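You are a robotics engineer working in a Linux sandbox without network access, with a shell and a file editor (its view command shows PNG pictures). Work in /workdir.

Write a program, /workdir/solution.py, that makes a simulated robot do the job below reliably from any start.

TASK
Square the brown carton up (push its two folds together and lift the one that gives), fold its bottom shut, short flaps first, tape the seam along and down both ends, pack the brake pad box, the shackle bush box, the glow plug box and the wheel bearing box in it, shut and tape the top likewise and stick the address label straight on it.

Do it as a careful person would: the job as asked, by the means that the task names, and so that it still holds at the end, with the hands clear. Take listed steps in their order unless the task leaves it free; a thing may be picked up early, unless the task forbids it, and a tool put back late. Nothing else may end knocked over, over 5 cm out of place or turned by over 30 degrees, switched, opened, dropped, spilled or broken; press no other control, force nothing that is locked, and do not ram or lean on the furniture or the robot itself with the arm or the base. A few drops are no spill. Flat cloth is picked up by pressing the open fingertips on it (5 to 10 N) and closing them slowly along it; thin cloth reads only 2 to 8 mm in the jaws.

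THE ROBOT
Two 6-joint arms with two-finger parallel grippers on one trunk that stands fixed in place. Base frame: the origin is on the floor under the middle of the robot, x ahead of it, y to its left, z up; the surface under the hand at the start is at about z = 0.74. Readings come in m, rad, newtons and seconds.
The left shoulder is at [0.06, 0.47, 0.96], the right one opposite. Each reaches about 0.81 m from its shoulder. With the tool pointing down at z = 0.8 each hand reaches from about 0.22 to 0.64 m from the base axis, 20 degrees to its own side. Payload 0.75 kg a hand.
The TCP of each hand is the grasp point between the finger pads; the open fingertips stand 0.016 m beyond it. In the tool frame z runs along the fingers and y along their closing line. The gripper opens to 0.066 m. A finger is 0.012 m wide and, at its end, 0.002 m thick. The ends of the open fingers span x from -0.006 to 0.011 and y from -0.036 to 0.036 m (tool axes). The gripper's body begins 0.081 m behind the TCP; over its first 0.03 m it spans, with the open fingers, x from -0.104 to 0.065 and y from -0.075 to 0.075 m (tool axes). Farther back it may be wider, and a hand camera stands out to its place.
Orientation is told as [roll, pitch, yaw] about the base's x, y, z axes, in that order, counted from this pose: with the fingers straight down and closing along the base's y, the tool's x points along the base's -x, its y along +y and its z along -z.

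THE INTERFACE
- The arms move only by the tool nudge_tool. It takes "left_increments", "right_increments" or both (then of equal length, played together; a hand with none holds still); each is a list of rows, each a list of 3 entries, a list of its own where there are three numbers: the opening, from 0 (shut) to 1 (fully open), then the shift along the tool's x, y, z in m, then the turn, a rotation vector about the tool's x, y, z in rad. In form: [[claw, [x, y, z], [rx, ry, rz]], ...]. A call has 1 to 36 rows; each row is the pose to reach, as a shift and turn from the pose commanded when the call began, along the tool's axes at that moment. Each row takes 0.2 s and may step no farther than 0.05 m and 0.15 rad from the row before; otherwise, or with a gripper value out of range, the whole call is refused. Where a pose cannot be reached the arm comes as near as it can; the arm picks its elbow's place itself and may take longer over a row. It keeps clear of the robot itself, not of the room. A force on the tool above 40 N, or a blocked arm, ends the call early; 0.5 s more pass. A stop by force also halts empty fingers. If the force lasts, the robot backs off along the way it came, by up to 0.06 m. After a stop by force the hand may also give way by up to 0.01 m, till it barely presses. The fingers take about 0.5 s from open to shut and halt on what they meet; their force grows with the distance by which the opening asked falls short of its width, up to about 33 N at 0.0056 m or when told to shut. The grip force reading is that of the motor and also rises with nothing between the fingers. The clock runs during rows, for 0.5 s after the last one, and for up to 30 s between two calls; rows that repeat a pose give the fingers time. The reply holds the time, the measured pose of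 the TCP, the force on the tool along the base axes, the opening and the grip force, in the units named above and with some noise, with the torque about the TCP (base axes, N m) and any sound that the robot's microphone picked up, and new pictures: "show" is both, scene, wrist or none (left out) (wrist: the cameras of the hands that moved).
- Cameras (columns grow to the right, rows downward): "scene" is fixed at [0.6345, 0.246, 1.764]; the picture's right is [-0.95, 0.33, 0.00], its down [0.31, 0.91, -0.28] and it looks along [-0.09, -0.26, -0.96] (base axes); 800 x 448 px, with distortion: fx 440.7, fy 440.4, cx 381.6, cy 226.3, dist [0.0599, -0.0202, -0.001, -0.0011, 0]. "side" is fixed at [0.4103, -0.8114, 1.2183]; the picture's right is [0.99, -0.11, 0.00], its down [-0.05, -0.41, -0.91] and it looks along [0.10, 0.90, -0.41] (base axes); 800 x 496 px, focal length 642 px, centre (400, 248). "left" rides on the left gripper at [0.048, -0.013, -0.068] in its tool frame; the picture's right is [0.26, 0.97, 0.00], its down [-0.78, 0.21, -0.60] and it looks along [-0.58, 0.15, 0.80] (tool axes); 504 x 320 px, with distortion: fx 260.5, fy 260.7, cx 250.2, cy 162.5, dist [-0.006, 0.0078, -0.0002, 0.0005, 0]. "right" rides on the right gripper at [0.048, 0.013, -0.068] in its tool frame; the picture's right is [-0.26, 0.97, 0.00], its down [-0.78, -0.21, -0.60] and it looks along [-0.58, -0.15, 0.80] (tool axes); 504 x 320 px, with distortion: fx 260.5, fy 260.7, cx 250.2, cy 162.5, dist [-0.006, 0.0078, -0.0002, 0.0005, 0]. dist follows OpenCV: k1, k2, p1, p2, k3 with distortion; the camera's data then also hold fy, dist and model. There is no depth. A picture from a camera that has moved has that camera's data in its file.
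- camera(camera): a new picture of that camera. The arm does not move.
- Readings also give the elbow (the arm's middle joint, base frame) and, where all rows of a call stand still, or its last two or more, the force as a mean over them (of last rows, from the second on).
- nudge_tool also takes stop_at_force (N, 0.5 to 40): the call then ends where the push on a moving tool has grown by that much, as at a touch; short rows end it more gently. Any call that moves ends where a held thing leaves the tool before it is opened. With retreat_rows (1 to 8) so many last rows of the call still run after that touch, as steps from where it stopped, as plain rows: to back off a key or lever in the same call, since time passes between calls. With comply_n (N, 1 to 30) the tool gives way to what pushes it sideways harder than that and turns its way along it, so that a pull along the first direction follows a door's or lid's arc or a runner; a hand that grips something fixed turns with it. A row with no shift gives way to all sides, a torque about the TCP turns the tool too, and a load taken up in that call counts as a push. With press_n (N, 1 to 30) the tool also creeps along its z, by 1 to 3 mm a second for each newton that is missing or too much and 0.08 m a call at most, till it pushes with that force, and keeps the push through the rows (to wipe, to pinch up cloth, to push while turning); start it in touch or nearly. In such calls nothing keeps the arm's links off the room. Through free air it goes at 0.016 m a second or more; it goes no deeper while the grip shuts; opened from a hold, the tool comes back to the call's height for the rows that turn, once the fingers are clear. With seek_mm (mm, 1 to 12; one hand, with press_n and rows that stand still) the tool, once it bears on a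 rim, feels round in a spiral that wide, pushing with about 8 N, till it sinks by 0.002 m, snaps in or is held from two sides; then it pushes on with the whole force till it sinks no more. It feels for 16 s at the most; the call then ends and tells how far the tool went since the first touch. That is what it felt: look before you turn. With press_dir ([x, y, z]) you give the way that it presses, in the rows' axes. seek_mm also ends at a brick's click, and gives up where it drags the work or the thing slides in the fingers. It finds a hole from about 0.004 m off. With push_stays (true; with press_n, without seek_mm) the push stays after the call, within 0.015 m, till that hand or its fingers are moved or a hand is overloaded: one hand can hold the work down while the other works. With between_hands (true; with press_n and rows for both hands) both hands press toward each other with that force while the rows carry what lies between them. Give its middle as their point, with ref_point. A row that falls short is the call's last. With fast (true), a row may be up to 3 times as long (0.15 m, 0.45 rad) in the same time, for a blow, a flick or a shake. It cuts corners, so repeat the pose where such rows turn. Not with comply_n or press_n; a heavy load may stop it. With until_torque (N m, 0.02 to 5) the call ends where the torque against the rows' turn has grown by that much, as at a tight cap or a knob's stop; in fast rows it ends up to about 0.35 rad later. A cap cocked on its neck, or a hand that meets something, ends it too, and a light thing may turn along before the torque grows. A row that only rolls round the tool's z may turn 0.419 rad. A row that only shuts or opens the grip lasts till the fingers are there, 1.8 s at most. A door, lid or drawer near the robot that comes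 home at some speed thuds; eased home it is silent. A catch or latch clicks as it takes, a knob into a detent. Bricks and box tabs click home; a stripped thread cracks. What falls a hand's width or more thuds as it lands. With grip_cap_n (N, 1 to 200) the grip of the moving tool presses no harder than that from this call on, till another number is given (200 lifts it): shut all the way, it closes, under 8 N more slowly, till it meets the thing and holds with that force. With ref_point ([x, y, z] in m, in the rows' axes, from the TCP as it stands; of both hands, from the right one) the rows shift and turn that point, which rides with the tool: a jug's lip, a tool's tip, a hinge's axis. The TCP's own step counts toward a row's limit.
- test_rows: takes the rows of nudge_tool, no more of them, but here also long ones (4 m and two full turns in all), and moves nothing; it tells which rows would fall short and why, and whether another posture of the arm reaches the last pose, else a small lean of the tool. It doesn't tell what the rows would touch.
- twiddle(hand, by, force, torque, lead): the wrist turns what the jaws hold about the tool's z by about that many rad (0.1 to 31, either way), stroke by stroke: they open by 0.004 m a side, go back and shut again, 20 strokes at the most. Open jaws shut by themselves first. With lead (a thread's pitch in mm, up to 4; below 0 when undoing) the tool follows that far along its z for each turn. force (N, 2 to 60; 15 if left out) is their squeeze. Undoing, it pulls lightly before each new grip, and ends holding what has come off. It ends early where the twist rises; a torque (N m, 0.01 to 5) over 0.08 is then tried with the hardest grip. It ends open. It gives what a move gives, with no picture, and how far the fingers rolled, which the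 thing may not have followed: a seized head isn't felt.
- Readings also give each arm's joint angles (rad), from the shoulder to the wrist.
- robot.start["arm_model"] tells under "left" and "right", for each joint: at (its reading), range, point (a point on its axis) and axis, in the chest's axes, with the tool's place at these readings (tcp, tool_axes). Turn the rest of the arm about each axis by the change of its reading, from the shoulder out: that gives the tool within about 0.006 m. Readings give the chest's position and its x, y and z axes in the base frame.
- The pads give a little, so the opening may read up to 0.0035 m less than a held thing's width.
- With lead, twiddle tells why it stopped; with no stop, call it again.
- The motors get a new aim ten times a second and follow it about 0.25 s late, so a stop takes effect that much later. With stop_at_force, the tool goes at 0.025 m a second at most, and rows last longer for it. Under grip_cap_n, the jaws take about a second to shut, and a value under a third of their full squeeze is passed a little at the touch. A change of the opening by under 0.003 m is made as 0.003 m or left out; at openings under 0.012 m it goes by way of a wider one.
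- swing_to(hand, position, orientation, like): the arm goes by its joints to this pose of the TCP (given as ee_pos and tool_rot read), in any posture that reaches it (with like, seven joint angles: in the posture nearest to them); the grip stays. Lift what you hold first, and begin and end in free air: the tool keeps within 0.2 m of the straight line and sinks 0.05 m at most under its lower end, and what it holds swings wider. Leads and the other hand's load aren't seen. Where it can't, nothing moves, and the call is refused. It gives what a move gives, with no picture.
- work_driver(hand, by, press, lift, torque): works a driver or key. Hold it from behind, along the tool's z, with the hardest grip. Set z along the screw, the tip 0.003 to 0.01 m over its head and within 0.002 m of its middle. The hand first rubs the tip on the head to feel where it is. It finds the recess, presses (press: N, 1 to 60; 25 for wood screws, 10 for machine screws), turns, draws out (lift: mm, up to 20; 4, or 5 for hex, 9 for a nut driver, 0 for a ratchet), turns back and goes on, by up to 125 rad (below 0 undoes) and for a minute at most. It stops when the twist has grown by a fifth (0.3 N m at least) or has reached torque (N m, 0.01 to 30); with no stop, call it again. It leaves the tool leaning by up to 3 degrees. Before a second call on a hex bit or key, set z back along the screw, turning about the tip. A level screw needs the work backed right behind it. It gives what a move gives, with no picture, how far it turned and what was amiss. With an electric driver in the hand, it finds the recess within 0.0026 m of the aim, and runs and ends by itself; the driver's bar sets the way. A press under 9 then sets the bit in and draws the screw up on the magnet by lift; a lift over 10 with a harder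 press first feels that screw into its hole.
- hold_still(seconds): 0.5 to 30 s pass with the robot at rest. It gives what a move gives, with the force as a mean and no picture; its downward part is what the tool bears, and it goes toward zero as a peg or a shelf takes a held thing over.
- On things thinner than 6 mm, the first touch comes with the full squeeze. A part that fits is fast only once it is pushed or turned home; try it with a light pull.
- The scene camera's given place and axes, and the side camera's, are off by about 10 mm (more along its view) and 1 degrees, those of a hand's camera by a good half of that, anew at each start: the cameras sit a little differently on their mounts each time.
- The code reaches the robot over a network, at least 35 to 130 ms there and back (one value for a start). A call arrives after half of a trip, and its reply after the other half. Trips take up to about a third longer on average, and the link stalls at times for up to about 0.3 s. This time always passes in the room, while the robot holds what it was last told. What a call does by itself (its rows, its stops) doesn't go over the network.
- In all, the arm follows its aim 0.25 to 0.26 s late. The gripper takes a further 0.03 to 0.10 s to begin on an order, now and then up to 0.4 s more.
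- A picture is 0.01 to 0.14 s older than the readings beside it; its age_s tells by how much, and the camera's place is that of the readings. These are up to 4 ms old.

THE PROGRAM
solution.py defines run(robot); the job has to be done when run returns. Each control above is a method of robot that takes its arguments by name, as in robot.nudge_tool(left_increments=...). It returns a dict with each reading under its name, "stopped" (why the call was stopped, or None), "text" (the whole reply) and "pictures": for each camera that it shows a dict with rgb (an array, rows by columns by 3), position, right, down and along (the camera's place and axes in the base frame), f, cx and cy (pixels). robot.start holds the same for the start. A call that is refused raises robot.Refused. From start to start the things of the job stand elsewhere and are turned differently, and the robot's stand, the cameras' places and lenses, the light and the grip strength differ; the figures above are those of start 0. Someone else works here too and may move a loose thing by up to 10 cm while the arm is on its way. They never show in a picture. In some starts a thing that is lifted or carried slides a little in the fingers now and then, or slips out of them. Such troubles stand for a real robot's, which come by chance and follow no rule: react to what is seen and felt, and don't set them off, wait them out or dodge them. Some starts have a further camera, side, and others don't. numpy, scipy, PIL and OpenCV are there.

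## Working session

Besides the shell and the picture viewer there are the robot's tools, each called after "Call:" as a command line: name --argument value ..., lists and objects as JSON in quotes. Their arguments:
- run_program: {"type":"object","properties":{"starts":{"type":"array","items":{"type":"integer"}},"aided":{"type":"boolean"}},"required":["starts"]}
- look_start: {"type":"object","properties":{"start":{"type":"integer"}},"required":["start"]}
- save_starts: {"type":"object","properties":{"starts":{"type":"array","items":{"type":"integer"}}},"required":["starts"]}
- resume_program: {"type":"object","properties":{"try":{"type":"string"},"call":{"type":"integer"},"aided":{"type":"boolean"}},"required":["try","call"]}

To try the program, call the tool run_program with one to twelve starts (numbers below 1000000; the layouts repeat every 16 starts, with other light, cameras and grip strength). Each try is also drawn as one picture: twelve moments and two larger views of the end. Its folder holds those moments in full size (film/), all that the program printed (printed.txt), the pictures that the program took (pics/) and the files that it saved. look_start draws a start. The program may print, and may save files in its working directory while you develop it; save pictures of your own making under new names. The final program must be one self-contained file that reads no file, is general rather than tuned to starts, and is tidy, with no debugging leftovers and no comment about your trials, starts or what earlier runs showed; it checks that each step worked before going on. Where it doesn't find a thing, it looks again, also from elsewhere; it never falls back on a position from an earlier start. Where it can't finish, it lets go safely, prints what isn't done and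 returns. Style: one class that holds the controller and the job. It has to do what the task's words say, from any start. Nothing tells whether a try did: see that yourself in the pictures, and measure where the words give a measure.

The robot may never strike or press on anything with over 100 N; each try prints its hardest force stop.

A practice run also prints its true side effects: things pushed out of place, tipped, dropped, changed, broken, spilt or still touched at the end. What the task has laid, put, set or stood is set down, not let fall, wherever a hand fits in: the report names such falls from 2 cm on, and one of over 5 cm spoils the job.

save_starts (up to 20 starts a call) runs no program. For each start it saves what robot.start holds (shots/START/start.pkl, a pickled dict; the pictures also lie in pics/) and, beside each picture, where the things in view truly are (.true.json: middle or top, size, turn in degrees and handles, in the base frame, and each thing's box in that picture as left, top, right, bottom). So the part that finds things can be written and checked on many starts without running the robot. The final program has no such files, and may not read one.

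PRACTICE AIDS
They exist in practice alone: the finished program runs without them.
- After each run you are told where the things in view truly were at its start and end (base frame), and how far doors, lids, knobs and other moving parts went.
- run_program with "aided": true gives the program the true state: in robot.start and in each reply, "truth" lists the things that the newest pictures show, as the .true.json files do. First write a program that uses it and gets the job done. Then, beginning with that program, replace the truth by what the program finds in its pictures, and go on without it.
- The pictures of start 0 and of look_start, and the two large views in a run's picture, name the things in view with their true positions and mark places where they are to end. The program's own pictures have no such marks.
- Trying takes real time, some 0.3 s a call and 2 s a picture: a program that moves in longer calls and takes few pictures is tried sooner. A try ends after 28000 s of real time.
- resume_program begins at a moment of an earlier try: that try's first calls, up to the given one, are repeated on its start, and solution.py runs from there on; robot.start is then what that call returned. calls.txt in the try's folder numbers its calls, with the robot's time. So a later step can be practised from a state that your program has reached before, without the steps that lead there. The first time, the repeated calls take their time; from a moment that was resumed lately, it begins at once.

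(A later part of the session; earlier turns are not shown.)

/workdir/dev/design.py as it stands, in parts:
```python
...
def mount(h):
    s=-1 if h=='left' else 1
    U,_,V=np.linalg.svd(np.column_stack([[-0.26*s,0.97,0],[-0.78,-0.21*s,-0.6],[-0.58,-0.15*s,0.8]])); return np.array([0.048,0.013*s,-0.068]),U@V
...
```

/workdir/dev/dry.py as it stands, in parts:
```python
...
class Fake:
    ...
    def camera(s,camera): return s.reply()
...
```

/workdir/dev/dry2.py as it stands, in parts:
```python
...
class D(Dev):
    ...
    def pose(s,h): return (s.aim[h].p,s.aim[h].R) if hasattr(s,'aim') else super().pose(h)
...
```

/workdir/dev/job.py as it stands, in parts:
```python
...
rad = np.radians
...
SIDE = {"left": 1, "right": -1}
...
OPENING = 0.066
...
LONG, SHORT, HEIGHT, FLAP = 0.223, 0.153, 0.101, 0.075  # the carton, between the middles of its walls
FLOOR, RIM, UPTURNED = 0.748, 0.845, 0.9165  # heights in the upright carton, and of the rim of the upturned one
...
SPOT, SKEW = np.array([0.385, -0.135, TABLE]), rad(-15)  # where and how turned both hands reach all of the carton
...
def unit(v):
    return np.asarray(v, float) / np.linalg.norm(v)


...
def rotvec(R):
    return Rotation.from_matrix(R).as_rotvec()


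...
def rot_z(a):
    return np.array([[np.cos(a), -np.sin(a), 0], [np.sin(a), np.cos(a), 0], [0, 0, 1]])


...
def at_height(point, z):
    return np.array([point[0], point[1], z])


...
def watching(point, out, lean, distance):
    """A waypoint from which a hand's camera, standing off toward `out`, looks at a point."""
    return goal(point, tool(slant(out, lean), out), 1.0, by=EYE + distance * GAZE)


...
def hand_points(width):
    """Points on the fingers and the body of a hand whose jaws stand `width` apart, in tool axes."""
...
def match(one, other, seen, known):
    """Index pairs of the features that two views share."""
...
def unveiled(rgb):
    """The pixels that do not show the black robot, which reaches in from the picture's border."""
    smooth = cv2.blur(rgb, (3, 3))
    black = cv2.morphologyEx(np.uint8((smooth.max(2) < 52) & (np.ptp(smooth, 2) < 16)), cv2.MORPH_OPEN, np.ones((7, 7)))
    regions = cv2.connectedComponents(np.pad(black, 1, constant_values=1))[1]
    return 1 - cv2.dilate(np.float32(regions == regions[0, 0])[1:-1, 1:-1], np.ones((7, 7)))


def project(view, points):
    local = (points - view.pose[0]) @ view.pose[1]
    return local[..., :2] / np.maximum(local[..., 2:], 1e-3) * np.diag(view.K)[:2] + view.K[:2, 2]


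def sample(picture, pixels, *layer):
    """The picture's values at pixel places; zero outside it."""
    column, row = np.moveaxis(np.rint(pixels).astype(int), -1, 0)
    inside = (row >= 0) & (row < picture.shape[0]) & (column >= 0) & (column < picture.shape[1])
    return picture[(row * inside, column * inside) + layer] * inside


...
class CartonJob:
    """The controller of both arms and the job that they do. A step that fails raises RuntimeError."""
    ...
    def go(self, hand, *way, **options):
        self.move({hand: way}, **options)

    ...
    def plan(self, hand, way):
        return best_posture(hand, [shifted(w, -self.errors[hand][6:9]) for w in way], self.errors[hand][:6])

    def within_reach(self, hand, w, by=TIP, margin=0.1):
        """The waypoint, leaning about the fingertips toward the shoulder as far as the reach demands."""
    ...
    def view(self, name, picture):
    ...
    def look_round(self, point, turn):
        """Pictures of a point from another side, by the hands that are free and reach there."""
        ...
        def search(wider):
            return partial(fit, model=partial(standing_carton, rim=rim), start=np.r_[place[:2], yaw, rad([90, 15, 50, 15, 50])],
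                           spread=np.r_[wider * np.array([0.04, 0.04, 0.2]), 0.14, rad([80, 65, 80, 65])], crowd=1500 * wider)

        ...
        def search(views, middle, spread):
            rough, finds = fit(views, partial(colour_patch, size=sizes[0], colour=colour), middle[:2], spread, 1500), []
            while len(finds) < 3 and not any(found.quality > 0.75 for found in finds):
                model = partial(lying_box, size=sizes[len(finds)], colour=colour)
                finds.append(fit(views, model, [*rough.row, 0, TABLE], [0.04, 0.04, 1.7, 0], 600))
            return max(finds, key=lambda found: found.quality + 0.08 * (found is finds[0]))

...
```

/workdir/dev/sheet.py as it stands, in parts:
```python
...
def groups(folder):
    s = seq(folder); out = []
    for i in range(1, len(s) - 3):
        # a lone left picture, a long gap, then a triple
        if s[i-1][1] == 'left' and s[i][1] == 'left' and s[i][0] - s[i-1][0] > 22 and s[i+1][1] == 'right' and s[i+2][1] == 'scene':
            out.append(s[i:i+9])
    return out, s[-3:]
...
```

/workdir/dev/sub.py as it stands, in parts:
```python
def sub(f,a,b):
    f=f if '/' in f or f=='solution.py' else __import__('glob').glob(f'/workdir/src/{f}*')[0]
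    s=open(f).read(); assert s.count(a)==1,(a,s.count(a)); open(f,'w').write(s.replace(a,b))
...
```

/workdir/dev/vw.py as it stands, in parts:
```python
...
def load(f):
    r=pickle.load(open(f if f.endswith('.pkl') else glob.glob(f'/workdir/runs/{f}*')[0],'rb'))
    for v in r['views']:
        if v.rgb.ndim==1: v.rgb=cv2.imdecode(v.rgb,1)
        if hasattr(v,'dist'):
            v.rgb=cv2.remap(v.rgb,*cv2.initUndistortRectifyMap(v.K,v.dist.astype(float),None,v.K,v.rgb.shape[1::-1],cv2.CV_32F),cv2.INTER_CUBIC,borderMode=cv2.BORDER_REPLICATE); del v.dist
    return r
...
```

View /tmp/a.jpg

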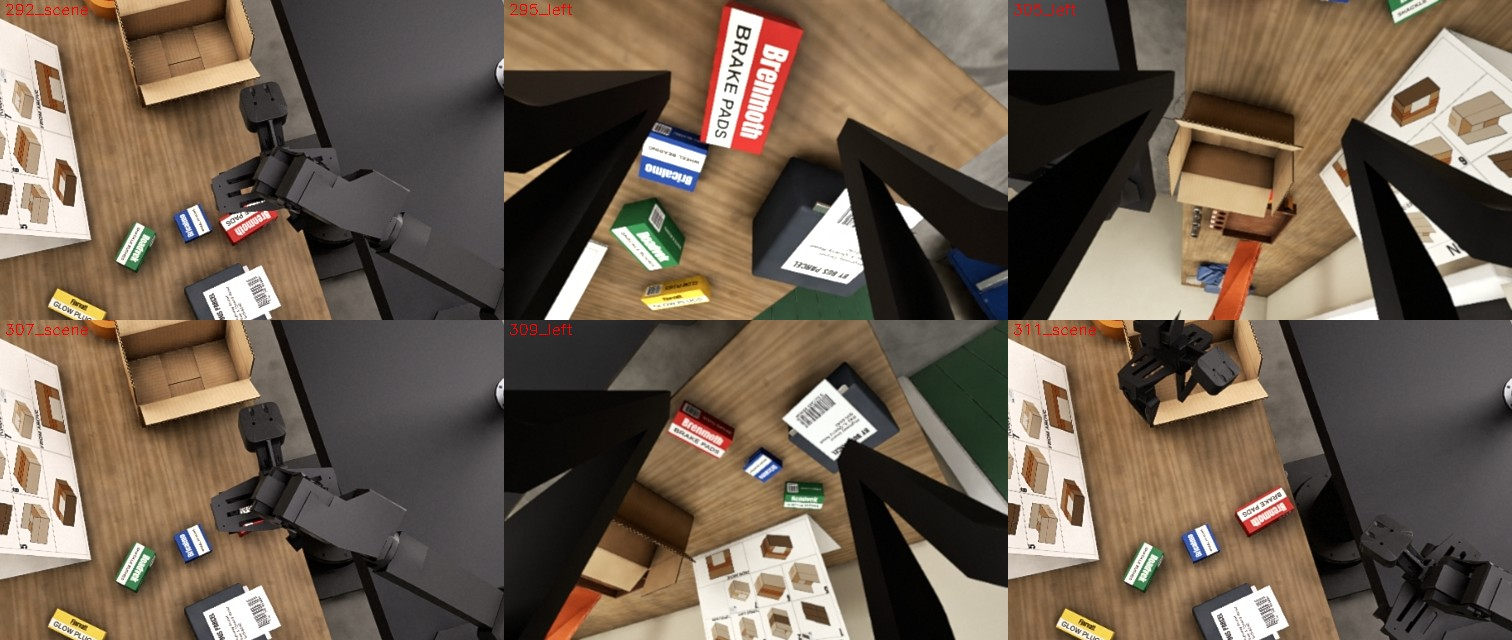

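```bash
cd /workdir; awk 'NR>=250 && NR<=296' runs/135_start130/calls.txt | tr '\n' ';'; echo; cat dev/sol_all.py | tail -80; cat dev/build.sh dev/final.sh
```

```text
250 511.3 s camera;251 511.4 s camera;252 515.4 s nudge_tool;253 515.5 s camera;254 515.6 s camera;255 517.9 s nudge_tool;256 521.3 s nudge_tool;257 523.1 s nudge_tool;258 525.3 s nudge_tool;259 525.3 s camera;260 525.4 s camera;261 525.5 s camera;262 531.4 s nudge_tool;263 532.4 s nudge_tool;264 532.5 s camera;265 535.5 s nudge_tool;266 536.7 s nudge_tool;267 538.1 s nudge_tool;268 540.7 s nudge_tool;269 542.1 s nudge_tool;270 543.5 s nudge_tool;271 544.3 s swing_to;272 545.1 s swing_to;273 549.9 s nudge_tool;274 550.0 s camera;275 550.0 s camera;276 550.1 s camera;277 557.6 s nudge_tool;278 557.7 s camera;279 557.8 s camera;280 557.9 s camera;281 560.9 s nudge_tool;282 568.1 s nudge_tool;283 569.5 s nudge_tool;284 569.5 s camera;285 572.5 s nudge_tool;286 574.1 s nudge_tool;287 576.7 s nudge_tool;288 581.3 s nudge_tool;289 583.5 s nudge_tool;290 585.1 s nudge_tool;291 586.5 s nudge_tool;292 589.1 s nudge_tool;293 591.3 s nudge_tool;294 591.4 s camera;295 591.5 s camera;296 591.6 s camera;
import sys; sys.path.insert(0,'/workdir/dev')
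from devjob import *
def run(robot):
    j=Dev(robot); j.peeking=()
    try: j.all()
    except Exception as e: say('CRASHED',traceback.format_exc())
#!/bin/bash
cat /workdir/src/[0-9]*.py > /workdir/dev/job.py
#!/bin/bash
bash /workdir/dev/build.sh
python3 - <<'P'
import re,ast
s=open('/workdir/dev/job.py').read()
s=re.sub(r'(?m)^ *self\.peek\(\)\n','',s)
s=re.sub(r'\n{3,}(?=    )','\n\n',s); s=re.sub(r'\n{4,}','\n\n\n',s); s=re.sub(r'(?<=\S)\n(    # ---- )',r'\n\n\1',s)
ast.parse(s); assert 'peek' not in s
open('/workdir/solution.py','w').write(s)
names=set(re.findall(r'(?m)^\s*def (\w+)',s))|{n for l in re.findall(r'(?m)^([A-Z_, ]+) = ',s) for n in re.findall(r'\w+',l)}
print('unused',[n for n in names if len(re.findall(r'\b'+n+r'\b',s))<2],'lines',s.count('\n'),'widest',max(map(len,s.split('\n'))))
P
```

```bash
cd /workdir; cp solution.py dev/final_v135.py; cat > solution.py <<'EOF'
def run(robot):
    print({k: robot.start[k] for k in ("left_ee_pos", "left_tool_rot", "left_ft_force", "left_opening")})
    for name in ("left", "scene"):
        reply = robot.camera(camera=name)
        print(name, [(t["name"], t["centre"], t["yaw"], t["tilt"]) for t in reply["truth"] if "box" in t["name"]])
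EOF
sed -n 1,200p dev/devjob.py
```

```text
import sys,os,pickle,glob,traceback; sys.path.insert(0,'/workdir/dev')
from job import *
import job
NS=SimpleNamespace
np.set_printoptions(linewidth=200,suppress=True,precision=3)
def say(*a):
    with open('log.txt','a') as f: print(*a,file=f)
def carton_truth(T):
    """centre, axes (long, across, up the tube), shear and flap angles from the parts in view"""
    T={n.replace('brown carton ','').replace('brown carton','front wall'):t for n,t in T.items() if n.startswith('brown carton') and 'centre' in t}
    th=[t['now'] if n!='back wall' else 180-t['now'] for n,t in T.items() if n in('left wall','right wall','back wall')]; th=th[0] if th else 88.
    e=np.array([np.cos(rad(th)),np.sin(rad(th)),0]); n=np.array([-e[1],e[0],0])
    W={'front':(-0.0765*e,-Y),'back':(0.0765*e,Y),'left':(-0.1115*X,n),'right':(0.1115*X,-n)}; A=[];B=[];fl={}
    for k,t in T.items():
        w=k.split(); c,o=W[w[0]]
        if w[1]!='wall':
            s=1 if w[1]=='top' else -1; a=rad(t['now']); c=c+s*Z*((0.0505 if w[0] in('front','back') else 0.047)+0.0375*np.cos(a))-o*0.0375*np.sin(a); fl[w[0],w[1]]=t['now']
        A.append(c); B.append(t['centre'])
    if len(A)<3: return None
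    A=np.array(A); B=np.array(B); U,S,V=np.linalg.svd((B-B.mean(0)).T@(A-A.mean(0))); R=U@np.diag([1,1,-np.linalg.det(U@V)])@V
    c=B.mean(0)-R@A.mean(0)
    return NS(centre=c,R=R,shear=th,flaps={k:(R@W[k[0]][1],a) for k,a in fl.items()},res=np.abs(A@R.T+c-B).max(),n=len(A))
class Dev(CartonJob):
    peekcams=(); showlabel=False; quiet=False; aided=True
    def __init__(s,robot):
        s.calls=0; s.truth={}; s.known={t['name']:t for t in robot.start.get('truth',[])}
        super().__init__(robot); s.side='side' in robot.start.get('pictures',{})
        job.fit=s.fit; job.tape_contrast=s.tape_contrast; job.print=lambda *a:say('PRINT',*a)
    def call(s,name,**k):
        try: r=super().call(name,**k)
        except s.robot.Refused as e: s.calls+=1; say('!!',s.calls,'refused',name,str(e)[:150]); raise
        s.calls+=1
        if name=='camera' and 'truth' in r: s.truth.update({t['name']:t for t in r['truth']}); s.known.update(s.truth)
        if name!='camera': s.truth={}
        n=[l for l in r['text'].split('\n') if not l.startswith(('left_','right_','chest','clock','left joints','right joints','stops so'))]
        s.notes=n if name!='camera' else []
        if r.get('stopped') or 'out of reach' in r['text']: say('!!',s.calls,s.caller(),r.get('stopped'),*n)
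        return r
    def caller(s,skip=("play","move","go","grip","travel","begin","do","call","caller","fit","seek","<lambda>","<genexpr>","search","swing")):
        return [f.name for f in traceback.extract_stack() if f.name not in skip][-1]
    def play(s,commands,hold,**k):
        super().play(commands,hold,**k)
        if s.quiet: return
        o=f'{s.calls} t{s.reply["clock"]:.0f} {s.caller()}'
        for h in commands:
            p,R=s.pose(h); o+=f' {h[0]}:{np.round(p,3).tolist()} e{np.round((p-s.aim[h].p)*1000).astype(int).tolist()} F{np.round(s.reply[h+"_ft_force"]).astype(int).tolist()} o{s.opening(h):.3f}'
        say(o.replace(', ',','),*[x[:90] for x in s.notes])
    def tape_contrast(s,views,*a):
        c=TC(views,*a); say('   ~tape',np.round(c.mean(0).filled(np.nan),1).tolist(),'views',np.round(c.mean(1).filled(np.nan),1).tolist()); return c
    def fit(s,views,model,start,spread,crowd=1200,outline=None):
        f=FIT(views,model,start,spread,crowd,outline); m=getattr(model,'func',model).__name__; kw=getattr(model,'keywords',{}); r=f.row; err=''
        def E(T,per=np.pi): return 'err %.0f %.0f %.1f'%(*(1e3*(r[:2]-T[:2])),np.degrees(wrap(r[2]-T[2],per)))
        try:
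            K=s.known
            if m=='colour_patch': return f
            if m in('lying_carton','standing_carton'):
                c=carton_truth(s.truth) or carton_truth(K); e=c.R[:,0]; a=np.arctan2(e[1],e[0])
                if m=='lying_carton':
                    a=wrap(a-np.pi/2); err=E(np.r_[(c.centre+0.075*np.cos(rad(c.shear))*rot_z(a)@Y)[:2],a])+' shear %.0f/%.0f'%(np.degrees(r[3]),c.shear)
                else:
                    a=r[2]+wrap(a-r[2]); F=[]
                    for d in (-Y,X,Y,-X):
                        g=[x for (w,k),(n,x) in c.flaps.items() if n@rot_z(a)@d>0.8 and (k=='top')==(c.R[2,2]>0)]; F.append('%.0f'%g[0] if g else '?')
                    err=E(np.r_[c.centre[:2],a])+' shear %.0f/%.0f flaps '%(np.degrees(r[3]),c.shear)+' '.join('%.0f/%s'%x for x in zip(np.degrees(r[4:]),F))
            if m=='lying_box':
                n=[n for n in BOXES if BOX_COLOURS[n]==kw['colour']][0]; t=K[n]; m=n[:5]; err=E(np.r_[t['centre'][:2],rad(t['yaw'])],np.pi/(1+('wheel' in n)))+f" z{t['centre'][2]} t{t['tilt']} c{f.shares[kw['colour']]:.2f}"
            if m=='lying_gun': t=K['red tape gun']; err=E(np.r_[t['handles'][0][:2],rad(t['yaw'])])
            if m=='fallen_gun': t=K['red tape gun']; h=resting_gun(r[None])[0][0]; err=f"dip {np.degrees(r[3]):.0f} tilt {np.degrees(r[4]):.0f}/{t['tilt']} err {np.round(1e3*(h-t['handles'][0]))} {np.degrees(wrap(r[2]-rad(t['yaw']),2*np.pi)):.0f} "+' '.join('%.2f'%x for x in f.shares.values())
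            if 'label' in m: t=K['address label']; err=E(np.r_[t['centre'][:2],rad(t['yaw']+90)])+f" z{t['centre'][2]} t{t['tilt']} w{f.shares['white']:.2f}"
            if m=='held_gun':
                a,b=gun_in_hand(r[None]); err=f"roller {kw['p']+kw['R']@(a[0]+b[0]@ROLLER)} d {np.degrees(r[2]):.1f}"; s.gun_true()
        except Exception as e: err='?'
        say('   ~',s.caller(),m,len(views),r[:2].round(3),'%.0f'%np.degrees(r[2]) if len(r)>2 else '','q%.2f'%f.quality,err)
        if len(views)<16 and s.calls!=getattr(s,'recorded',0): s.recorded=s.calls; s.record(m,views,row=r,start=start,spread=spread,model=model)
        return f
    def pic(s,*cams):
        s.errors.setdefault('side',np.zeros(15)); V=s.look(*([c for c in cams or ['side'] if c!='side' or s.side] or ['scene']))
        for v in V: cv2.imwrite(f'p{s.calls:03d}_{v.name}.jpg',v.rgb[:,:,::-1])
        s.angles(); return V
    def angles(s):
        c=carton_truth(s.truth)
        if c: say('     carton',c.centre,'long',c.R[:,0].round(2),'up',c.R[:,2].round(2),'shear',c.shear,' '.join(f'{k[0][0]}{k[1][0]}={a:.0f}' for k,(o,a) in sorted(c.flaps.items(),key=lambda x:x[0][::-1])),'res %.3f'%c.res)
        return c
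    def record(s,kind,views,**k):
        V=[NS(**{**vars(v),'rgb':cv2.imencode('.jpg',v.rgb,[cv2.IMWRITE_JPEG_QUALITY,97,cv2.IMWRITE_JPEG_SAMPLING_FACTOR,cv2.IMWRITE_JPEG_SAMPLING_FACTOR_444])[1]}) for v in views]
        pickle.dump(dict(kind=kind,views=V,truth=dict(s.truth),known=dict(s.known),errors=s.errors,**k),open(f'rec{s.calls:03d}_{kind}.pkl','wb'))
    def calibrate(s):
        s.quiet=True; V=super().calibrate(); s.quiet=False; s.record('survey',V); say('calibrated',*[np.degrees(s.errors[h][:6]).round(1) for h in HANDS]); return V
    def save(s):
        pickle.dump({k:v for k,v in s.__dict__.items() if k not in('robot','reply','views')},open(f'state{s.calls}.pkl','wb')); say('SAVED',s.calls)
    def restore(s,run,n):
        s.__dict__.update(pickle.load(open(f'/workdir/runs/{run}/state{n}.pkl','rb'))); s.reply=s.robot.start
    def peek(s):
        if s.caller(('caller','peek','do')) not in s.peeking: return
        s.pic(*s.peekcams); s.show_boxes()
        if s.load['right']: s.gun_true()
        t=s.truth.get('address label')
        if t and 'label' in s.caller(('caller','peek')): say('      label',t['centre'],t['yaw'],t['tilt'],t['foot_top_z'])
    peeking=()
    def gun_true(s):
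        t=s.truth.get('red tape gun')
        if not t: return
        c=np.array(t['centre']); hp=np.array(t['handles'][0]); d=unit(c-hp); p,R=s.pose('right'); best=None
        for a in np.arange(-60,60,0.25):
            gy=-unit(R[:,1]-d*(R[:,1]@d)); gz=spin(d*rad(a))@np.cross(d,gy); e=abs(np.degrees(np.arccos(gz[2]))-t['tilt'])+0.15*abs(a)
            if best is None or e<best[0]: best=(e,gz)
        gz=best[1]; gx=spin(-gz*np.arctan2(0.018,0.093))@d; gy=np.cross(gz,gx); ro=hp+0.235*gx-0.033*gy; g=R.T@gx
        k=carton_truth(s.truth); rel=''
        if k: e=k.R[:,0]*np.sign(k.R[0,0]); rel='along %.0f left %.0f up %.0f'%(1e3*(ro-k.centre)@e,1e3*(ro-k.centre)@np.cross(Z,e),1e3*((ro-k.centre)[2]-0.0645))
        say('     roller',ro,rel,'lean %.0f'%np.degrees(np.arctan2(np.hypot(*gx[:2])*np.sign(gx[0]),-gx[2])),'d %.1f'%np.degrees(np.arctan2(g[2],g[0])),'gx.y %.3f'%g[1],'hp',R.T@(hp-p)); return R.T@(hp-p),R.T@np.column_stack([gx,gy,gz])
    def show_boxes(s):
        if any(n in BOXES for n in s.truth): say('     ',*[f"{n[:5]} {t['centre']} {t['yaw']:.0f} t{t['tilt']}" for n,t in s.truth.items() if n in BOXES])
    def withdraw(s):
        say('WITHDRAW',s.calls); s.pic('scene'); super().withdraw()
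    def all(s,first=0,last=99):
        for i,step in list(enumerate(s.steps()))[first:last]:
            say('==',i,step[0]); ok=s.accomplish(*step)
            if s.attempt: say('TRIES',s.attempt+1)
            if not ok: say('FAILED',step[0]); s.pic('scene','side'); return
            s.save()
        say('FINISHED',s.calls); s.pic('scene','side')
FIT=job.fit; TC=job.tape_contrast
```

Call:
resume_program --try "135_start130" --call 265 --aided true

```text
start 130: the program ran to its end; ended at 536 s after 2 calls; force stops 0; side effects: pad box is still touched; picture: runs/136_start130/film.png
truly, at the start (base frame, m): brown carton middle [0.391, -0.096, 0.742], turned -75.0 degrees; brake pad box middle [0.354, 0.12, 0.759], turned 17.0 degrees; brown carton inside top [0.348, -0.108, 0.818], turned -75.0 degrees; shackle bush box middle [0.574, 0.117, 0.76], turned 49.0 degrees; glow plug box middle [0.703, 0.2, 0.752], turned 140.0 degrees; wheel bearing box middle [0.458, 0.099, 0.751], turned -80.0 degrees; address label middle [0.413, 0.263, 0.815], turned -80.0 degrees; brown carton left bottom flap middle [0.3, -0.084, 0.748], turned to 0.0 degrees (shut 90.0, open 0.0); brown carton front bottom flap middle [0.305, -0.119, 0.742], turned to 0.0 degrees (shut 90.0, open 0.0); brown carton left wall middle [0.382, -0.062, 0.748], turned to 2.0 degrees (shut 90.0, open 0.0); brown carton back bottom flap middle [0.345, -0.264, 0.751], turned to 0.0 degrees (shut 90.0, open 0.0); brown carton back wall middle [0.43, -0.24, 0.751], turned to 178.0 degrees (shut 90.0, open 0.0); brown carton left top flap middle [0.463, -0.039, 0.748], turned to 0.0 degrees (shut 90.0, open 0.0); brown carton front top flap middle [0.476, -0.072, 0.742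], turned to 0.0 degrees (shut 90.0, open 0.0); brown carton right bottom flap middle [0.358, -0.297, 0.744], turned to -0.0 degrees (shut 90.0, open 0.0); brown carton right wall middle [0.44, -0.274, 0.744], turned to 2.0 degrees (shut 90.0, open 0.0)
truly, at the end (base frame, m): brown carton middle [0.386, -0.318, 0.792], turned -180.0 degrees; brake pad box middle [0.324, 0.067, 0.759], turned 14.0 degrees; brown carton inside top [0.385, -0.241, 0.748], turned -180.0 degrees; shackle bush box middle [0.574, 0.117, 0.76], turned 49.0 degrees; glow plug box middle [0.703, 0.2, 0.752], turned 140.0 degrees; wheel bearing box middle [0.458, 0.099, 0.751], turned -80.0 degrees; address label middle [0.413, 0.263, 0.815], turned -80.0 degrees; label feeder middle [0.439, 0.267, 0.777], turned -80.0 degrees; brown carton back top flap middle [0.384, -0.134, 0.866], turned to -53.3 degrees (shut 90.0, open 0.0); brown carton front top flap middle [0.386, -0.349, 0.866], turned to -53.3 degrees (shut 90.0, open 0.0); brown carton back wall middle [0.384, -0.165, 0.792], turned to 90.4 degrees (shut 90.0, open 0.0); brown carton right top flap middle [0.273, -0.242, 0.877], turned to -0.0 degrees (shut 90.0, open 0.0); brown carton left top flap middle [0.497, -0.241, 0.877], turned to -0.0 degrees (shut 90.0, open 0.0); brown carton back bottom flap middle [0.384, -0.203, 0.742], turned to 90.1 degrees (shut 90.0, open 0.0); brown carton right bottom flap middle [0.311, -0.242, 0.746], turned to 89.8 degrees (shut 90.0, open 0.0); brown carton right wall middle [0.273, -0.242, 0.792], turned to 89.6 degrees (shut 90.0, open 0.0)
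truly, parts that move: brown carton left bottom flap turns from 90 (shut) to 0 (open) degrees: 0 at the start, 0 to 163.1 on the way, 89.8 at the end; brown carton front bottom flap turns from 90 (shut) to 0 (open) degrees: 0 at the start, 0 to 90.3 on the way, 90.1 at the end; brown carton left wall turns from 90 (shut) to 0 (open) degrees: 2 at the start, 2 to 135 on the way, 89.6 at the end; brown carton back bottom flap turns from 90 (shut) to 0 (open) degrees: 0 at the start, -2.6 to 90.4 on the way, 90.1 at the end; brown carton back wall turns from 90 (shut) to 0 (open) degrees: 178 at the start, 45 to 178 on the way, 90.4 at the end; brown carton left top flap turns from 90 (shut) to 0 (open) degrees: 0 at the start, 0 to 0 on the way, -0 at the end; brown carton front top flap turns from 90 (shut) to 0 (open) degrees: 0 at the start, -103.5 to 2.1 on the way, -53.3 at the end; brown carton right bottom flap turns from 90 (shut) to 0 (open) degrees: -0 at the start, -0 to 164.3 on the way, 89.8 at the end
{'left_ee_pos': [0.3638, 0.1164, 0.7907], 'left_tool_rot': [-0.011, -0.06, 0.238], 'left_ft_force': [-8.2, 11.8, 31.7], 'left_opening': 0.064}
left [('brake pad box', [0.324, 0.067, 0.759], 14.0, 0), ('shackle bush box', [0.574, 0.117, 0.76], 49.0, 0), ('glow plug box', [0.703, 0.2, 0.752], 140.0, 0), ('wheel bearing box', [0.458, 0.099, 0.751], -80.0, 0)]
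scene [('brake pad box', [0.324, 0.067, 0.759], 14.0, 0), ('shackle bush box', [0.574, 0.117, 0.76], 49.0, 0), ('glow plug box', [0.703, 0.2, 0.752], 140.0, 0), ('wheel bearing box', [0.458, 0.099, 0.751], -80.0, 0)]
```

```bash
cd /workdir; cp dev/final_v135.py solution.py; python3 - <<'EOF'
import glob,re,numpy as np
E=[]
for f in sorted(glob.glob('/workdir/runs/1[23]*_start*/log.txt')):
    L=[l for l in open(f) if re.match(r'\d+ t\d+ pick ',l) or '~ pick' in l]
    for i,l in enumerate(L):
        if '~ pick' in l and i+1<len(L):
            m=re.search(r'e\[(-?\d+),(-?\d+),(-?\d+)\] F\[(-?\d+),(-?\d+),(-?\d+)\] o([\d.]+)',L[i+1])
            if m and 'q0.' in l and float(re.search(r'q(\d\.\d+)',l).group(1))>=0.6: E.append([int(x) for x in m.groups()[:6]]+[f.split('/')[-2]])
A=np.array([e[:6] for e in E]); print(len(A)); print(np.percentile(A,[0,1,5,50,95,99,100],axis=0))
print([e for e in E if e[2]>3])
EOF
python3 - <<'EOF'
import json,glob
for s in range(16):
    for cam in ('scene',):
        d=json.load(open(f'/workdir/shots/{s}/pics/000_{cam}.true.json'))
        print(s,[ (t['name'],t.get('centre'),t.get('size'),t.get('yaw')) for t in d['things'] if not t['name'].startswith('brown carton') and 'box' not in t['name'] and 'label' not in t['name'] and 'socket' not in t['name']])
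EOF
```

```text
182
[[ -3.    -3.    -8.   -12.   -11.     0.  ]
 [ -2.19  -3.    -7.19 -12.   -11.     0.81]
 [ -2.    -2.    -4.   -10.    -7.95   1.  ]
 [  0.     0.    -2.     0.     0.     2.  ]
 [  2.     2.     0.     2.     5.95   3.  ]
 [  2.     3.    15.     3.19   8.19  17.19]
 [  6.     5.    22.     5.    12.    31.  ]]
[[6, -2, 22, -8, 12, 31, '126_start66'], [2, 2, 15, -5, -7, 18, '127_start85'], [2, 5, 15, -4, -9, 17, '130_start94']]
0 []
1 []
2 []
3 []
4 []
5 []
6 []
7 []
8 []
9 []
10 []
11 []
12 []
13 []
14 []
15 []
```

```bash
cd /workdir; sed -n 1,60p dev/dry2.py; grep -h "~tape" runs/134_start*/log.txt | head -60
```

```text
import sys,time; sys.path.insert(0,'/workdir/dev')
import devjob
from devjob import *
from lay import truth,flat
src=open('/workdir/dev/dry.py').read(); exec(src[src.index('class Fake'):src.index('f=Fake()')])
ROLL=[(0.53,-0.385),(0.51,-0.515),(0.48,-0.43),(0.50,-0.375),(0.50,-0.53),(0.495,-0.44),(0.445,-0.44),(0.54,-0.385),(0.51,-0.445),(0.485,-0.49),(0.505,-0.445),(0.445,-0.52),(0.496,-0.377),(0.51,-0.44),(0.515,-0.46),(0.46,-0.48)]
devjob.say=lambda *a:None
class Fk(Fake):
    def put(s,h,p,R,tag):
        q=nearest_posture(h,p,R,s.q[h]); s.p[h]=(p,R); j=s.j
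        fn=[f.name for f in traceback.extract_stack() if f.filename.endswith('/job.py') and f.name not in('play','move','go','grip','do','call','swing','<lambda>','<genexpr>')]
        key='.'.join(fn[1:][-2:] if fn[-1] not in('travel','begin') else fn[-3:])+':'+h[0]
        if q is None: s.bad[key+' REACH']=p.round(2); return
        if ease(q)<0.02 or (tag!='swing' and np.abs(q-s.q[h]).max()>0.6): s.bad[key+' LIMIT']=q.round(2)
        s.q[h]=q
        if j.spot is not None:
            P=p+hand_points(0.066*s.g[h])@R.T; B=dict(j.boxes); S=j.surroundings(); B.update(feeder=S[-2],plat=S[-1]); B.pop(j.cur,None)
            if 'gun' not in key and 'tape' not in key: B.update({f'gun{i}':S[-8+i] for i in range(6)})
            if 'label' in key: B.pop('feeder')
            for n,b in B.items():
                c=clearance(P,[b]); k=key+' '+(n[:3] if n[:3]=='gun' else n[:6])
                if c<0.006: s.bad[k]=min(s.bad.get(k,9),round(c*1000))
def ffit(views,model,start,spread,crowd=0,outline=None): return NS(model=model,row=np.array(start,float),quality=0.7,shares={})
class D(Dev):
    cur=None
    def peek(s):pass
    def pushing_place(s,f):
        t=time.time(); r=super().pushing_place(f); s.log.append(f'[{(r.centre-f.centre)[:2]} yaw {np.degrees(f.yaw):.0f}>{np.degrees(r.yaw):.0f} {r.push:.0f}N]'); return r
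    def pose(s,h): return (s.aim[h].p,s.aim[h].R) if hasattr(s,'aim') else super().pose(h)
    def look(s,*a):return []
    def confirm(s,*a):pass
    heard=property(lambda s:"rip",lambda s,v:None)
    def holds(s,*a):return True
    def calibrate(s): s.park(); return []
    def survey(s):
        s.park(); K=s.known; s.gun_rest=s.find_gun(); s.edge=round((s.gun_rest.centre[0]-0.11-0.006)/0.05)*0.05+0.006; s.label=s.find_label()
        s.boxes={n:block(K[n]['centre'],rot_z(rad(K[n]['yaw'])),K[n]['size']) for n in BOXES}; s.choose_spot()
    def find_label(s): t=s.known['address label']; return NS(centre=np.array(t['centre']),yaw=rad(t['yaw']+90),row=ZERO)
    def find_gun(s):
        s.begin({"right": [watching([0.47,-0.45,0.76], -Y, 0, 0.42)]}); t=s.known['red tape gun']; return NS(centre=np.array(t['handles'][0]),handle=np.array(t['handles'][0]),yaw=rad(t['yaw']),axes=rot_z(rad(t['yaw'])))
    def find_lying(s):
        if s.i>1: return NS(centre=np.array([0.455,-0.2,TABLE]),yaw=-0.1,shear=rad(90))
        LF,u=flat(s.known); return NS(centre=at_height(LF-0.185*u,TABLE),yaw=np.arctan2(-u[0],u[1]),shear=rad(2))
    def peek(s): pass
    def has_flaps(s,*a): return True
    def find_carton(s,rim,place,yaw,views=None):
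        s.carton=NS(centre=place,yaw=yaw,rim=rim,flaps={"long":np.array([-50*(rim==RIM)]*2)}); return s.carton
    def move_box(s,n):
        s.cur=n; r=super().move_box(n); s.cur=None; return r
    def is_taped(s): s.look_round(at_height(s.spot,s.carton.rim),25)
    def is_upright(s): s.find_carton(RIM,s.spot,0)
    def is_packed(s,n): pass
    def is_labelled(s): pass
for L in map(int,sys.argv[1:] or range(16)):
    f=Fk(); f.bad={}; j=f.j=D(f); job.fit=ffit; j.known=truth(L); j.log=[]; j.quiet=True
    j.known['red tape gun']=dict(handles=[[ROLL[L][0]-0.125,ROLL[L][1]-0.03,0.769]],yaw=2,centre=ZERO,size=ZERO)
    j.attempt=0
    for j.i,(n,act,done) in enumerate(j.steps()):
        try: act(); j.park()
        except RuntimeError as e: print('  FAIL',n,e,[f.name for f in traceback.extract_tb(e.__traceback__)][1:5]); j.load['right']=None; j.park()
   ~tape [0.7, 0.7, 0.7, 0.7, 0.6, 0.4, 0.4, 0.4, 0.4, 0.5, 0.6] views [0.7, 0.6, 0.7, 0.8, 0.2, 0.2]
   ~tape [nan, nan] views [nan, nan, nan, nan, nan, nan]
   ~tape [-0.1, 0.1] views [nan, nan, 0.4, 0.4, nan, -0.5]
   ~tape [-0.1, -0.1, -0.1, -0.1, 0.0] views [-0.0, -0.1, -0.1]
   ~tape [-0.1, -0.1, -0.1, -0.1, -0.3, -0.5, -0.5, -0.2, -0.2, -0.2, -0.1] views [-0.1, -0.2, -0.4, -0.1, -0.2, -0.3]
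   ~tape [-0.1, -0.1, -0.1, -0.1, -0.3, -0.5, -0.5, -0.2, -0.2, -0.2, -0.1] views [-0.1, -0.2, -0.5, -0.1, -0.2, -0.2]
   ~tape [-0.1, -0.1, -0.1, -0.1, -0.2, -0.5, -0.5, -0.2, -0.2, -0.2, -0.1] views [-0.1, -0.2, -0.5, -0.1, -0.2, -0.2]
   ~tape [-0.0, -0.0, -0.0, -0.0, -0.1, -0.1, -0.2, 0.1, 0.4, 0.6, 0.7] views [0.2, 0.2, 0.2, 0.3, -0.0, -0.1]
   ~tape [0.6, 0.6, 0.6, 0.6, 0.6, 0.6, 0.6, 0.6, 0.6, 0.6, 0.6] views [0.7, 0.6, 0.6, 0.8, 0.2, 0.6]
   ~tape [nan, nan] views [nan, nan, nan, nan, nan, nan]
   ~tape [0.4, 0.5] views [nan, nan, nan, 0.5, nan, nan]
   ~tape [-0.1, -0.1, -0.1, -0.1, 0.0] views [-0.0, -0.1, -0.1]
   ~tape [-0.0, -0.0, -0.0, -0.1, -0.1, -0.1, -0.1, 0.4, 0.6, 0.6, 0.6] views [0.2, 0.2, 0.2, 0.3, -0.0, 0.2]
   ~tape [-0.0, -0.0, -0.0, -0.1, -0.1, -0.1, -0.1, 0.5, 0.6, 0.6, 0.6] views [0.2, 0.2, 0.2, 0.3, -0.0, 0.2]
   ~tape [-0.0, -0.0, -0.0, -0.1, -0.1, -0.1, -0.1, 0.5, 0.6, 0.6, 0.6] views [0.2, 0.2, 0.2, 0.3, -0.0, 0.2]
   ~tape [-0.0, -0.0, -0.0, -0.1, -0.1, -0.1, -0.1, 0.5, 0.6, 0.6, 0.6] views [0.2, 0.2, 0.2, 0.3, -0.0, 0.2]
   ~tape [0.6, 0.7, 0.7, 0.7, 0.6, 0.6, 0.6, 0.6, 0.6, 0.6, 0.6] views [0.7, 0.6, 0.7, 0.8, 0.2, 0.7]
   ~tape [nan, nan] views [nan, nan, nan, nan, nan, nan]
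   ~tape [0.6, 0.6] views [nan, nan, 0.7, 0.5, nan, 0.7]
   ~tape [-0.2, -0.1, -0.1, -0.2, 0.0] views [-0.0, -0.1, -0.2]
   ~tape [-0.1, -0.0, -0.0, -0.1, -0.1, -0.1, -0.1, 0.4, 0.6, 0.6, 0.6] views [0.2, 0.2, 0.2, 0.3, -0.0, 0.2]
   ~tape [-0.0, -0.0, -0.1, -0.1, -0.1, -0.1, -0.1, 0.2, 0.6, 0.6, 0.6] views [0.2, 0.1, 0.2, 0.2, -0.0, 0.2]
   ~tape [-0.1, -0.1, -0.1, -0.1, -0.1, -0.1, -0.1, 0.4, 0.6, 0.6, 0.6] views [0.2, 0.2, 0.2, 0.2, -0.0, 0.2]
   ~tape [0.7, 0.7, 0.7, 0.7, 0.6, 0.6, 0.6, 0.6, 0.6, 0.6, 0.6] views [0.7, 0.6, 0.7, 0.8, 0.3, 0.7]
   ~tape [nan, nan] views [nan, nan, nan, nan, nan, nan]
   ~tape [0.4, 0.5] views [nan, nan, 0.5, 0.3, nan, 0.5]
   ~tape [0.6, 0.6, 0.6, 0.7, 0.6, 0.6, 0.6, 0.6, 0.6, 0.6, 0.6] views [0.7, 0.6, 0.7, 0.8, 0.2, 0.7]
   ~tape [nan, nan] views [nan, nan, nan, nan, nan, nan]
   ~tape [0.4, 0.4] views [nan, nan, nan, 0.4, nan, nan]
   ~tape [-0.1, -0.1, -0.1, -0.1, -0.2] views [-0.0, -0.3, -0.1]
   ~tape [-0.0, -0.0, -0.1, -0.0, -0.1, -0.1, -0.1, 0.2, 0.6, 0.6, 0.6] views [0.2, 0.2, 0.2, 0.3, -0.0, 0.2]
   ~tape [-0.0, -0.0, -0.0, -0.1, -0.1, -0.1, -0.1, 0.3, 0.6, 0.6, 0.6] views [0.2, 0.2, 0.2, 0.3, -0.0, 0.2]
   ~tape [-0.0, -0.0, -0.1, -0.1, -0.1, -0.1, -0.1, 0.3, 0.6, 0.6, 0.6] views [0.2, 0.2, 0.2, 0.3, -0.0, 0.2]
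   ~tape [-0.0, -0.0, -0.1, -0.1, -0.1, -0.1, -0.1, 0.4, 0.6, 0.6, 0.6] views [0.2, 0.2, 0.2, 0.3, -0.0, 0.2]
   ~tape [0.2, 0.4, 0.4, 0.5, 0.4, 0.5, 0.6, 0.6, 0.6, 0.6, 0.6] views [0.7, 0.6, 0.7, 0.8, 0.3, 0.1]
   ~tape [nan, nan] views [nan, nan, nan, nan, nan, nan]
   ~tape [0.1, 0.1] views [nan, nan, 0.5, 0.5, nan, -0.5]
   ~tape [-0.2, -0.1, -0.1, -0.1, 0.0] views [-0.0, -0.0, -0.1]
   ~tape [-0.1, -0.1, -0.1, -0.1, -0.1, -0.1, -0.1, 0.2, 0.6, 0.6, 0.6] views [0.2, 0.1, 0.2, 0.3, -0.0, 0.0]
   ~tape [-0.1, -0.1, -0.1, -0.1, -0.1, -0.1, -0.1, 0.3, 0.6, 0.6, 0.7] views [0.2, 0.2, 0.2, 0.3, -0.0, 0.0]
   ~tape [-0.1, -0.1, -0.1, -0.1, -0.1, -0.1, -0.1, 0.3, 0.6, 0.6, 0.7] views [0.2, 0.2, 0.2, 0.3, -0.0, 0.1]
   ~tape [-0.1, -0.1, -0.1, -0.1, -0.1, -0.1, -0.1, 0.3, 0.6, 0.6, 0.7] views [0.2, 0.2, 0.2, 0.3, -0.0, 0.0]
   ~tape [-0.1, -0.1, -0.1, -0.1, -0.2, -0.2, -0.2, -0.0, -0.1, -0.1, -0.1] views [-0.0, 0.0, -0.2, -0.1, -0.3, -0.2]
   ~tape [0.6, 0.5, 0.6, 0.6, 0.6, 0.6, 0.6, 0.6, 0.6, 0.6, 0.6] views [0.7, 0.6, 0.7, 0.8, 0.1, 0.7]
   ~tape [nan, nan] views [nan, nan, nan, nan, nan, nan]
   ~tape [0.4, 0.4] views [nan, nan, nan, 0.4, nan, nan]
   ~tape [-0.1, -0.1, -0.1, -0.1, 0.0] views [-0.0, -0.0, -0.1]
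   ~tape [-0.0, -0.0, -0.0, -0.1, -0.1, -0.1, -0.1, 0.5, 0.6, 0.6, 0.6] views [0.2, 0.1, 0.2, 0.3, -0.1, 0.2]
   ~tape [0.6, 0.7, 0.7, 0.6, 0.6, 0.6, 0.6, 0.6, 0.6, 0.6, 0.6] views [0.7, 0.6, 0.7, 0.8, 0.3, 0.7]
   ~tape [nan, nan] views [nan, nan, nan, nan, nan, nan]
   ~tape [0.5, 0.3] views [nan, nan, nan, 0.4, nan, nan]
```

```bash
cd /workdir; cat > /tmp/farview.py <<'EOF'
import sys,pickle; sys.path.insert(0,'/workdir/dev')
from job import *
st=pickle.load(open('/workdir/shots/0/start.pkl','rb'))
j=CartonJob(SimpleNamespace(start=st))
e=rot_z(SKEW)@X
for rim in (RIM,UPTURNED):
  top=at_height(SPOT,rim)
  for turn in (25,40,50,60,70):
    for h,out in (('right',e),('left',-e)):
        w0=watching(top,SIDE[h]*rot_z(rad(turn))@Y,10,0.42); w=j.within_reach(h,w0); q,least=j.plan(h,[w])
        v=j.view(h,st['pictures'][h]); cam=w.p+w.R@v.mount[0]; v.pose=(cam,w.R@v.mount[1])
        spot=top+LONG/2*out-0.02*Z; P=w.p+hand_points(OPENING)@w.R.T
        px=project(v,np.array([spot,spot+0.058*np.cross(Z,e),spot-0.058*np.cross(Z,e)]))
        print(rim,turn,h,'ease %.2f'%least,'leaned %.0f'%np.degrees(np.linalg.norm(rotvec(w.R@w0.R.T))),'cam',cam.round(2),'obl %.2f'%(unit(cam-spot)@out),'px',px.round().tolist(),'free',sample(unveiled(v.rgb),px),'zmin %.2f xmax %.2f xmin %.2f'%(P[:,2].min(),P[:,0].max(),P[:,0].min()), q.round(1) if q is not None else None)
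EOF
python3 /tmp/farview.py
```

```text
0.845 25 right ease 0.31 leaned 0 cam [ 0.49 -0.38  1.17] obl 0.13 px [[210.0, 98.0], [198.0, 126.0], [224.0, 63.0]] free [1. 1. 1.] zmin 1.09 xmax 0.56 xmin 0.40 [ 0.3  0.3  1.   0.2  1.9 -1.7]
0.845 25 left ease 0.31 leaned 0 cam [0.26 0.1  1.17] obl 0.18 px [[174.0, 68.0], [205.0, 44.0], [148.0, 89.0]] free [1. 1. 1.] zmin 1.09 xmax 0.37 xmin 0.21 [ 1.   0.3  1.   0.   1.7 -0.1]
0.845 40 right ease 0.10 leaned 4 cam [ 0.54 -0.35  1.17] obl 0.25 px [[233.0, 82.0], [211.0, 108.0], [259.0, 52.0]] free [1. 1. 1.] zmin 1.09 xmax 0.60 xmin 0.43 [ 0.3  0.6  0.5  0.2  2.  -1.9]
0.845 40 left ease 0.31 leaned 0 cam [0.2  0.06 1.17] obl 0.30 px [[191.0, 59.0], [230.0, 45.0], [155.0, 72.0]] free [1. 1. 1.] zmin 1.09 xmax 0.33 xmin 0.16 [ 1.2  0.4  0.9 -0.1  1.7  0.3]
0.845 50 right ease 0.12 leaned 14 cam [ 0.56 -0.33  1.17] obl 0.29 px [[276.0, 83.0], [246.0, 104.0], [312.0, 58.0]] free [1. 1. 1.] zmin 1.08 xmax 0.61 xmin 0.42 [ 0.3  0.6  0.5  0.2  1.9 -2. ]
0.845 50 left ease 0.31 leaned 0 cam [0.17 0.03 1.17] obl 0.36 px [[204.0, 56.0], [247.0, 49.0], [164.0, 62.0]] free [1. 1. 1.] zmin 1.09 xmax 0.32 xmin 0.14 [ 1.3  0.5  0.8 -0.1  1.8  0.5]
0.845 60 right ease 0.22 leaned 24 cam [ 0.58 -0.3   1.17] obl 0.31 px [[318.0, 98.0], [281.0, 113.0], [362.0, 81.0]] free [1. 1. 1.] zmin 1.08 xmax 0.61 xmin 0.42 [ 0.4  0.6  0.6  0.2  1.6 -2.2]
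0.845 60 left ease 0.15 leaned 2 cam [ 0.14 -0.01  1.17] obl 0.41 px [[225.0, 50.0], [268.0, 51.0], [182.0, 49.0]] free [1. 1. 1.] zmin 1.09 xmax 0.30 xmin 0.12 [ 1.3  0.6  0.5 -0.1  1.9  0.8]
0.845 70 right ease 0.14 leaned 30 cam [ 0.59 -0.26  1.17] obl 0.33 px [[344.0, 118.0], [303.0, 125.0], [394.0, 109.0]] free [0. 1. 0.] zmin 1.08 xmax 0.62 xmin 0.42 [ 0.4  0.6  0.5  0.2  1.6 -2.3]
0.845 70 left ease 0.13 leaned 10 cam [ 0.12 -0.04  1.16] obl 0.44 px [[268.0, 42.0], [311.0, 52.0], [225.0, 32.0]] free [1. 1. 1.] zmin 1.09 xmax 0.29 xmin 0.09 [ 1.4  0.6  0.5 -0.2  1.7  1. ]
0.9165 25 right ease 0.15 leaned 6 cam [ 0.48 -0.39  1.24] obl 0.11 px [[230.0, 91.0], [217.0, 119.0], [245.0, 57.0]] free [1. 1. 1.] zmin 1.16 xmax 0.55 xmin 0.39 [ 0.2  0.4  0.6  0.2  2.  -1.6]
0.9165 25 left ease 0.19 leaned 4 cam [0.26 0.11 1.23] obl 0.19 px [[175.0, 52.0], [207.0, 28.0], [149.0, 73.0]] free [1. 1. 1.] zmin 1.16 xmax 0.37 xmin 0.20 [ 1.   0.4  0.6  0.   1.9 -0.1]
0.9165 40 right ease 0.10 leaned 18 cam [ 0.52 -0.36  1.24] obl 0.21 px [[282.0, 83.0], [257.0, 107.0], [312.0, 54.0]] free [1. 1. 1.] zmin 1.15 xmax 0.58 xmin 0.40 [ 0.3  0.5  0.5  0.2  1.9 -1.9]
0.9165 40 left ease 0.21 leaned 6 cam [0.2  0.07 1.23] obl 0.31 px [[201.0, 37.0], [241.0, 23.0], [165.0, 50.0]] free [1. 1. 1.] zmin 1.16 xmax 0.33 xmin 0.16 [ 1.2  0.4  0.6 -0.1  1.9  0.3]
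0.9165 50 right ease 0.20 leaned 28 cam [ 0.55 -0.33  1.23] obl 0.25 px [[325.0, 95.0], [292.0, 113.0], [366.0, 72.0]] free [1. 1. 1.] zmin 1.15 xmax 0.58 xmin 0.39 [ 0.3  0.4  0.6  0.2  1.7 -2. ]
0.9165 50 left ease 0.20 leaned 10 cam [0.17 0.04 1.23] obl 0.38 px [[230.0, 24.0], [274.0, 18.0], [189.0, 30.0]] free [1. 1. 1.] zmin 1.16 xmax 0.31 xmin 0.13 [ 1.3  0.4  0.6 -0.1  1.8  0.5]
0.9165 60 right ease 0.10 leaned 34 cam [ 0.57 -0.3   1.24] obl 0.29 px [[352.0, 113.0], [313.0, 126.0], [401.0, 98.0]] free [0. 1. 1.] zmin 1.15 xmax 0.60 xmin 0.40 [ 0.4  0.5  0.5  0.2  1.6 -2.2]
0.9165 60 left ease 0.21 leaned 16 cam [0.14 0.01 1.23] obl 0.43 px [[270.0, 17.0], [317.0, 20.0], [226.0, 14.0]] free [1. 1. 1.] zmin 1.16 xmax 0.29 xmin 0.10 [ 1.4  0.4  0.6 -0.1  1.7  0.8]
0.9165 70 right ease 0.18 leaned 42 cam [ 0.58 -0.27  1.24] obl 0.30 px [[383.0, 144.0], [337.0, 148.0], [441.0, 139.0]] free [0. 1. 0.] zmin 1.14 xmax 0.60 xmin 0.40 [ 0.4  0.5  0.6  0.2  1.4 -2.3]
0.9165 70 left ease 0.12 leaned 22 cam [ 0.12 -0.03  1.22] obl 0.46 px [[313.0, 24.0], [360.0, 38.0], [269.0, 12.0]] free [1. 1. 1.] zmin 1.15 xmax 0.28 xmin 0.08 [ 1.4  0.5  0.5 -0.2  1.7  1. ]
```

```bash
cd /workdir; cat dev/sub.py; python3 - <<'EOF'
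import sys; sys.path.insert(0,'/workdir/dev')
from sub import sub
sub('50','self.look_round(top, 25)','self.look_round(top, 45)')
sub('50','np.outer([0.012, 0.024], Z)','np.outer([0.012, 0.02], Z)')
sub('70','''        self.go(hand, over, down, step=0.015, hold=1)
''','''        self.go(hand, over, down, step=0.015, hold=1)
        if self.pose(hand)[0][2] > down.p[2] + 0.008:
            raise RuntimeError(f"the jaws have not come down round the {name}")
''')
EOF
bash dev/final.sh; diff dev/final_v135.py solution.py; sed -i 's/s.carton.rim),25)/s.carton.rim),45)/' dev/dry2.py; timeout 500 python3 dev/dry2.py 0 2 7 2>&1 | tail -20
```

```text
def sub(f,a,b):
    f=f if '/' in f or f=='solution.py' else __import__('glob').glob(f'/workdir/src/{f}*')[0]
    s=open(f).read(); assert s.count(a)==1,(a,s.count(a)); open(f,'w').write(s.replace(a,b))
def between(f,a,b,new):
    f=f if '/' in f else __import__('glob').glob(f'/workdir/src/{f}*')[0]
    s=open(f).read(); i=s.index(a); j=s.index(b,i+1) if b else len(s); open(f,'w').write(s[:i]+new+s[j:])
unused ['__init__'] lines 1805 widest 149
1002c1002
<         views = self.look() + self.look_round(top, 25)
---
>         views = self.look() + self.look_round(top, 45)
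1004c1004
<             (top + (LONG / 2 + 0.002) * out - np.outer([0.012, 0.024], Z), out) for out in (e, -e)]
---
>             (top + (LONG / 2 + 0.002) * out - np.outer([0.012, 0.02], Z), out) for out in (e, -e)]
1584a1585,1586
>         if self.pose(hand)[0][2] > down.p[2] + 0.008:
>             raise RuntimeError(f"the jaws have not come down round the {name}")
0 spot [ 0.395 -0.129] t877 [[-0.02  0.  ] yaw -3>0 22N] {'open_flat:l feeder': 5}
2 spot [ 0.385 -0.135] t918 [[-0.011  0.   ] yaw 15>4 22N] {'open_flat:r gun': 2, 'open_flat.seat:r gun': -3}
7 spot [ 0.395 -0.129] t876 [[-0.064 -0.04 ] yaw -11>0 22N] {'open_flat.seat:l wheel ': 5, 'move_box.pick:l feeder': -3}
```

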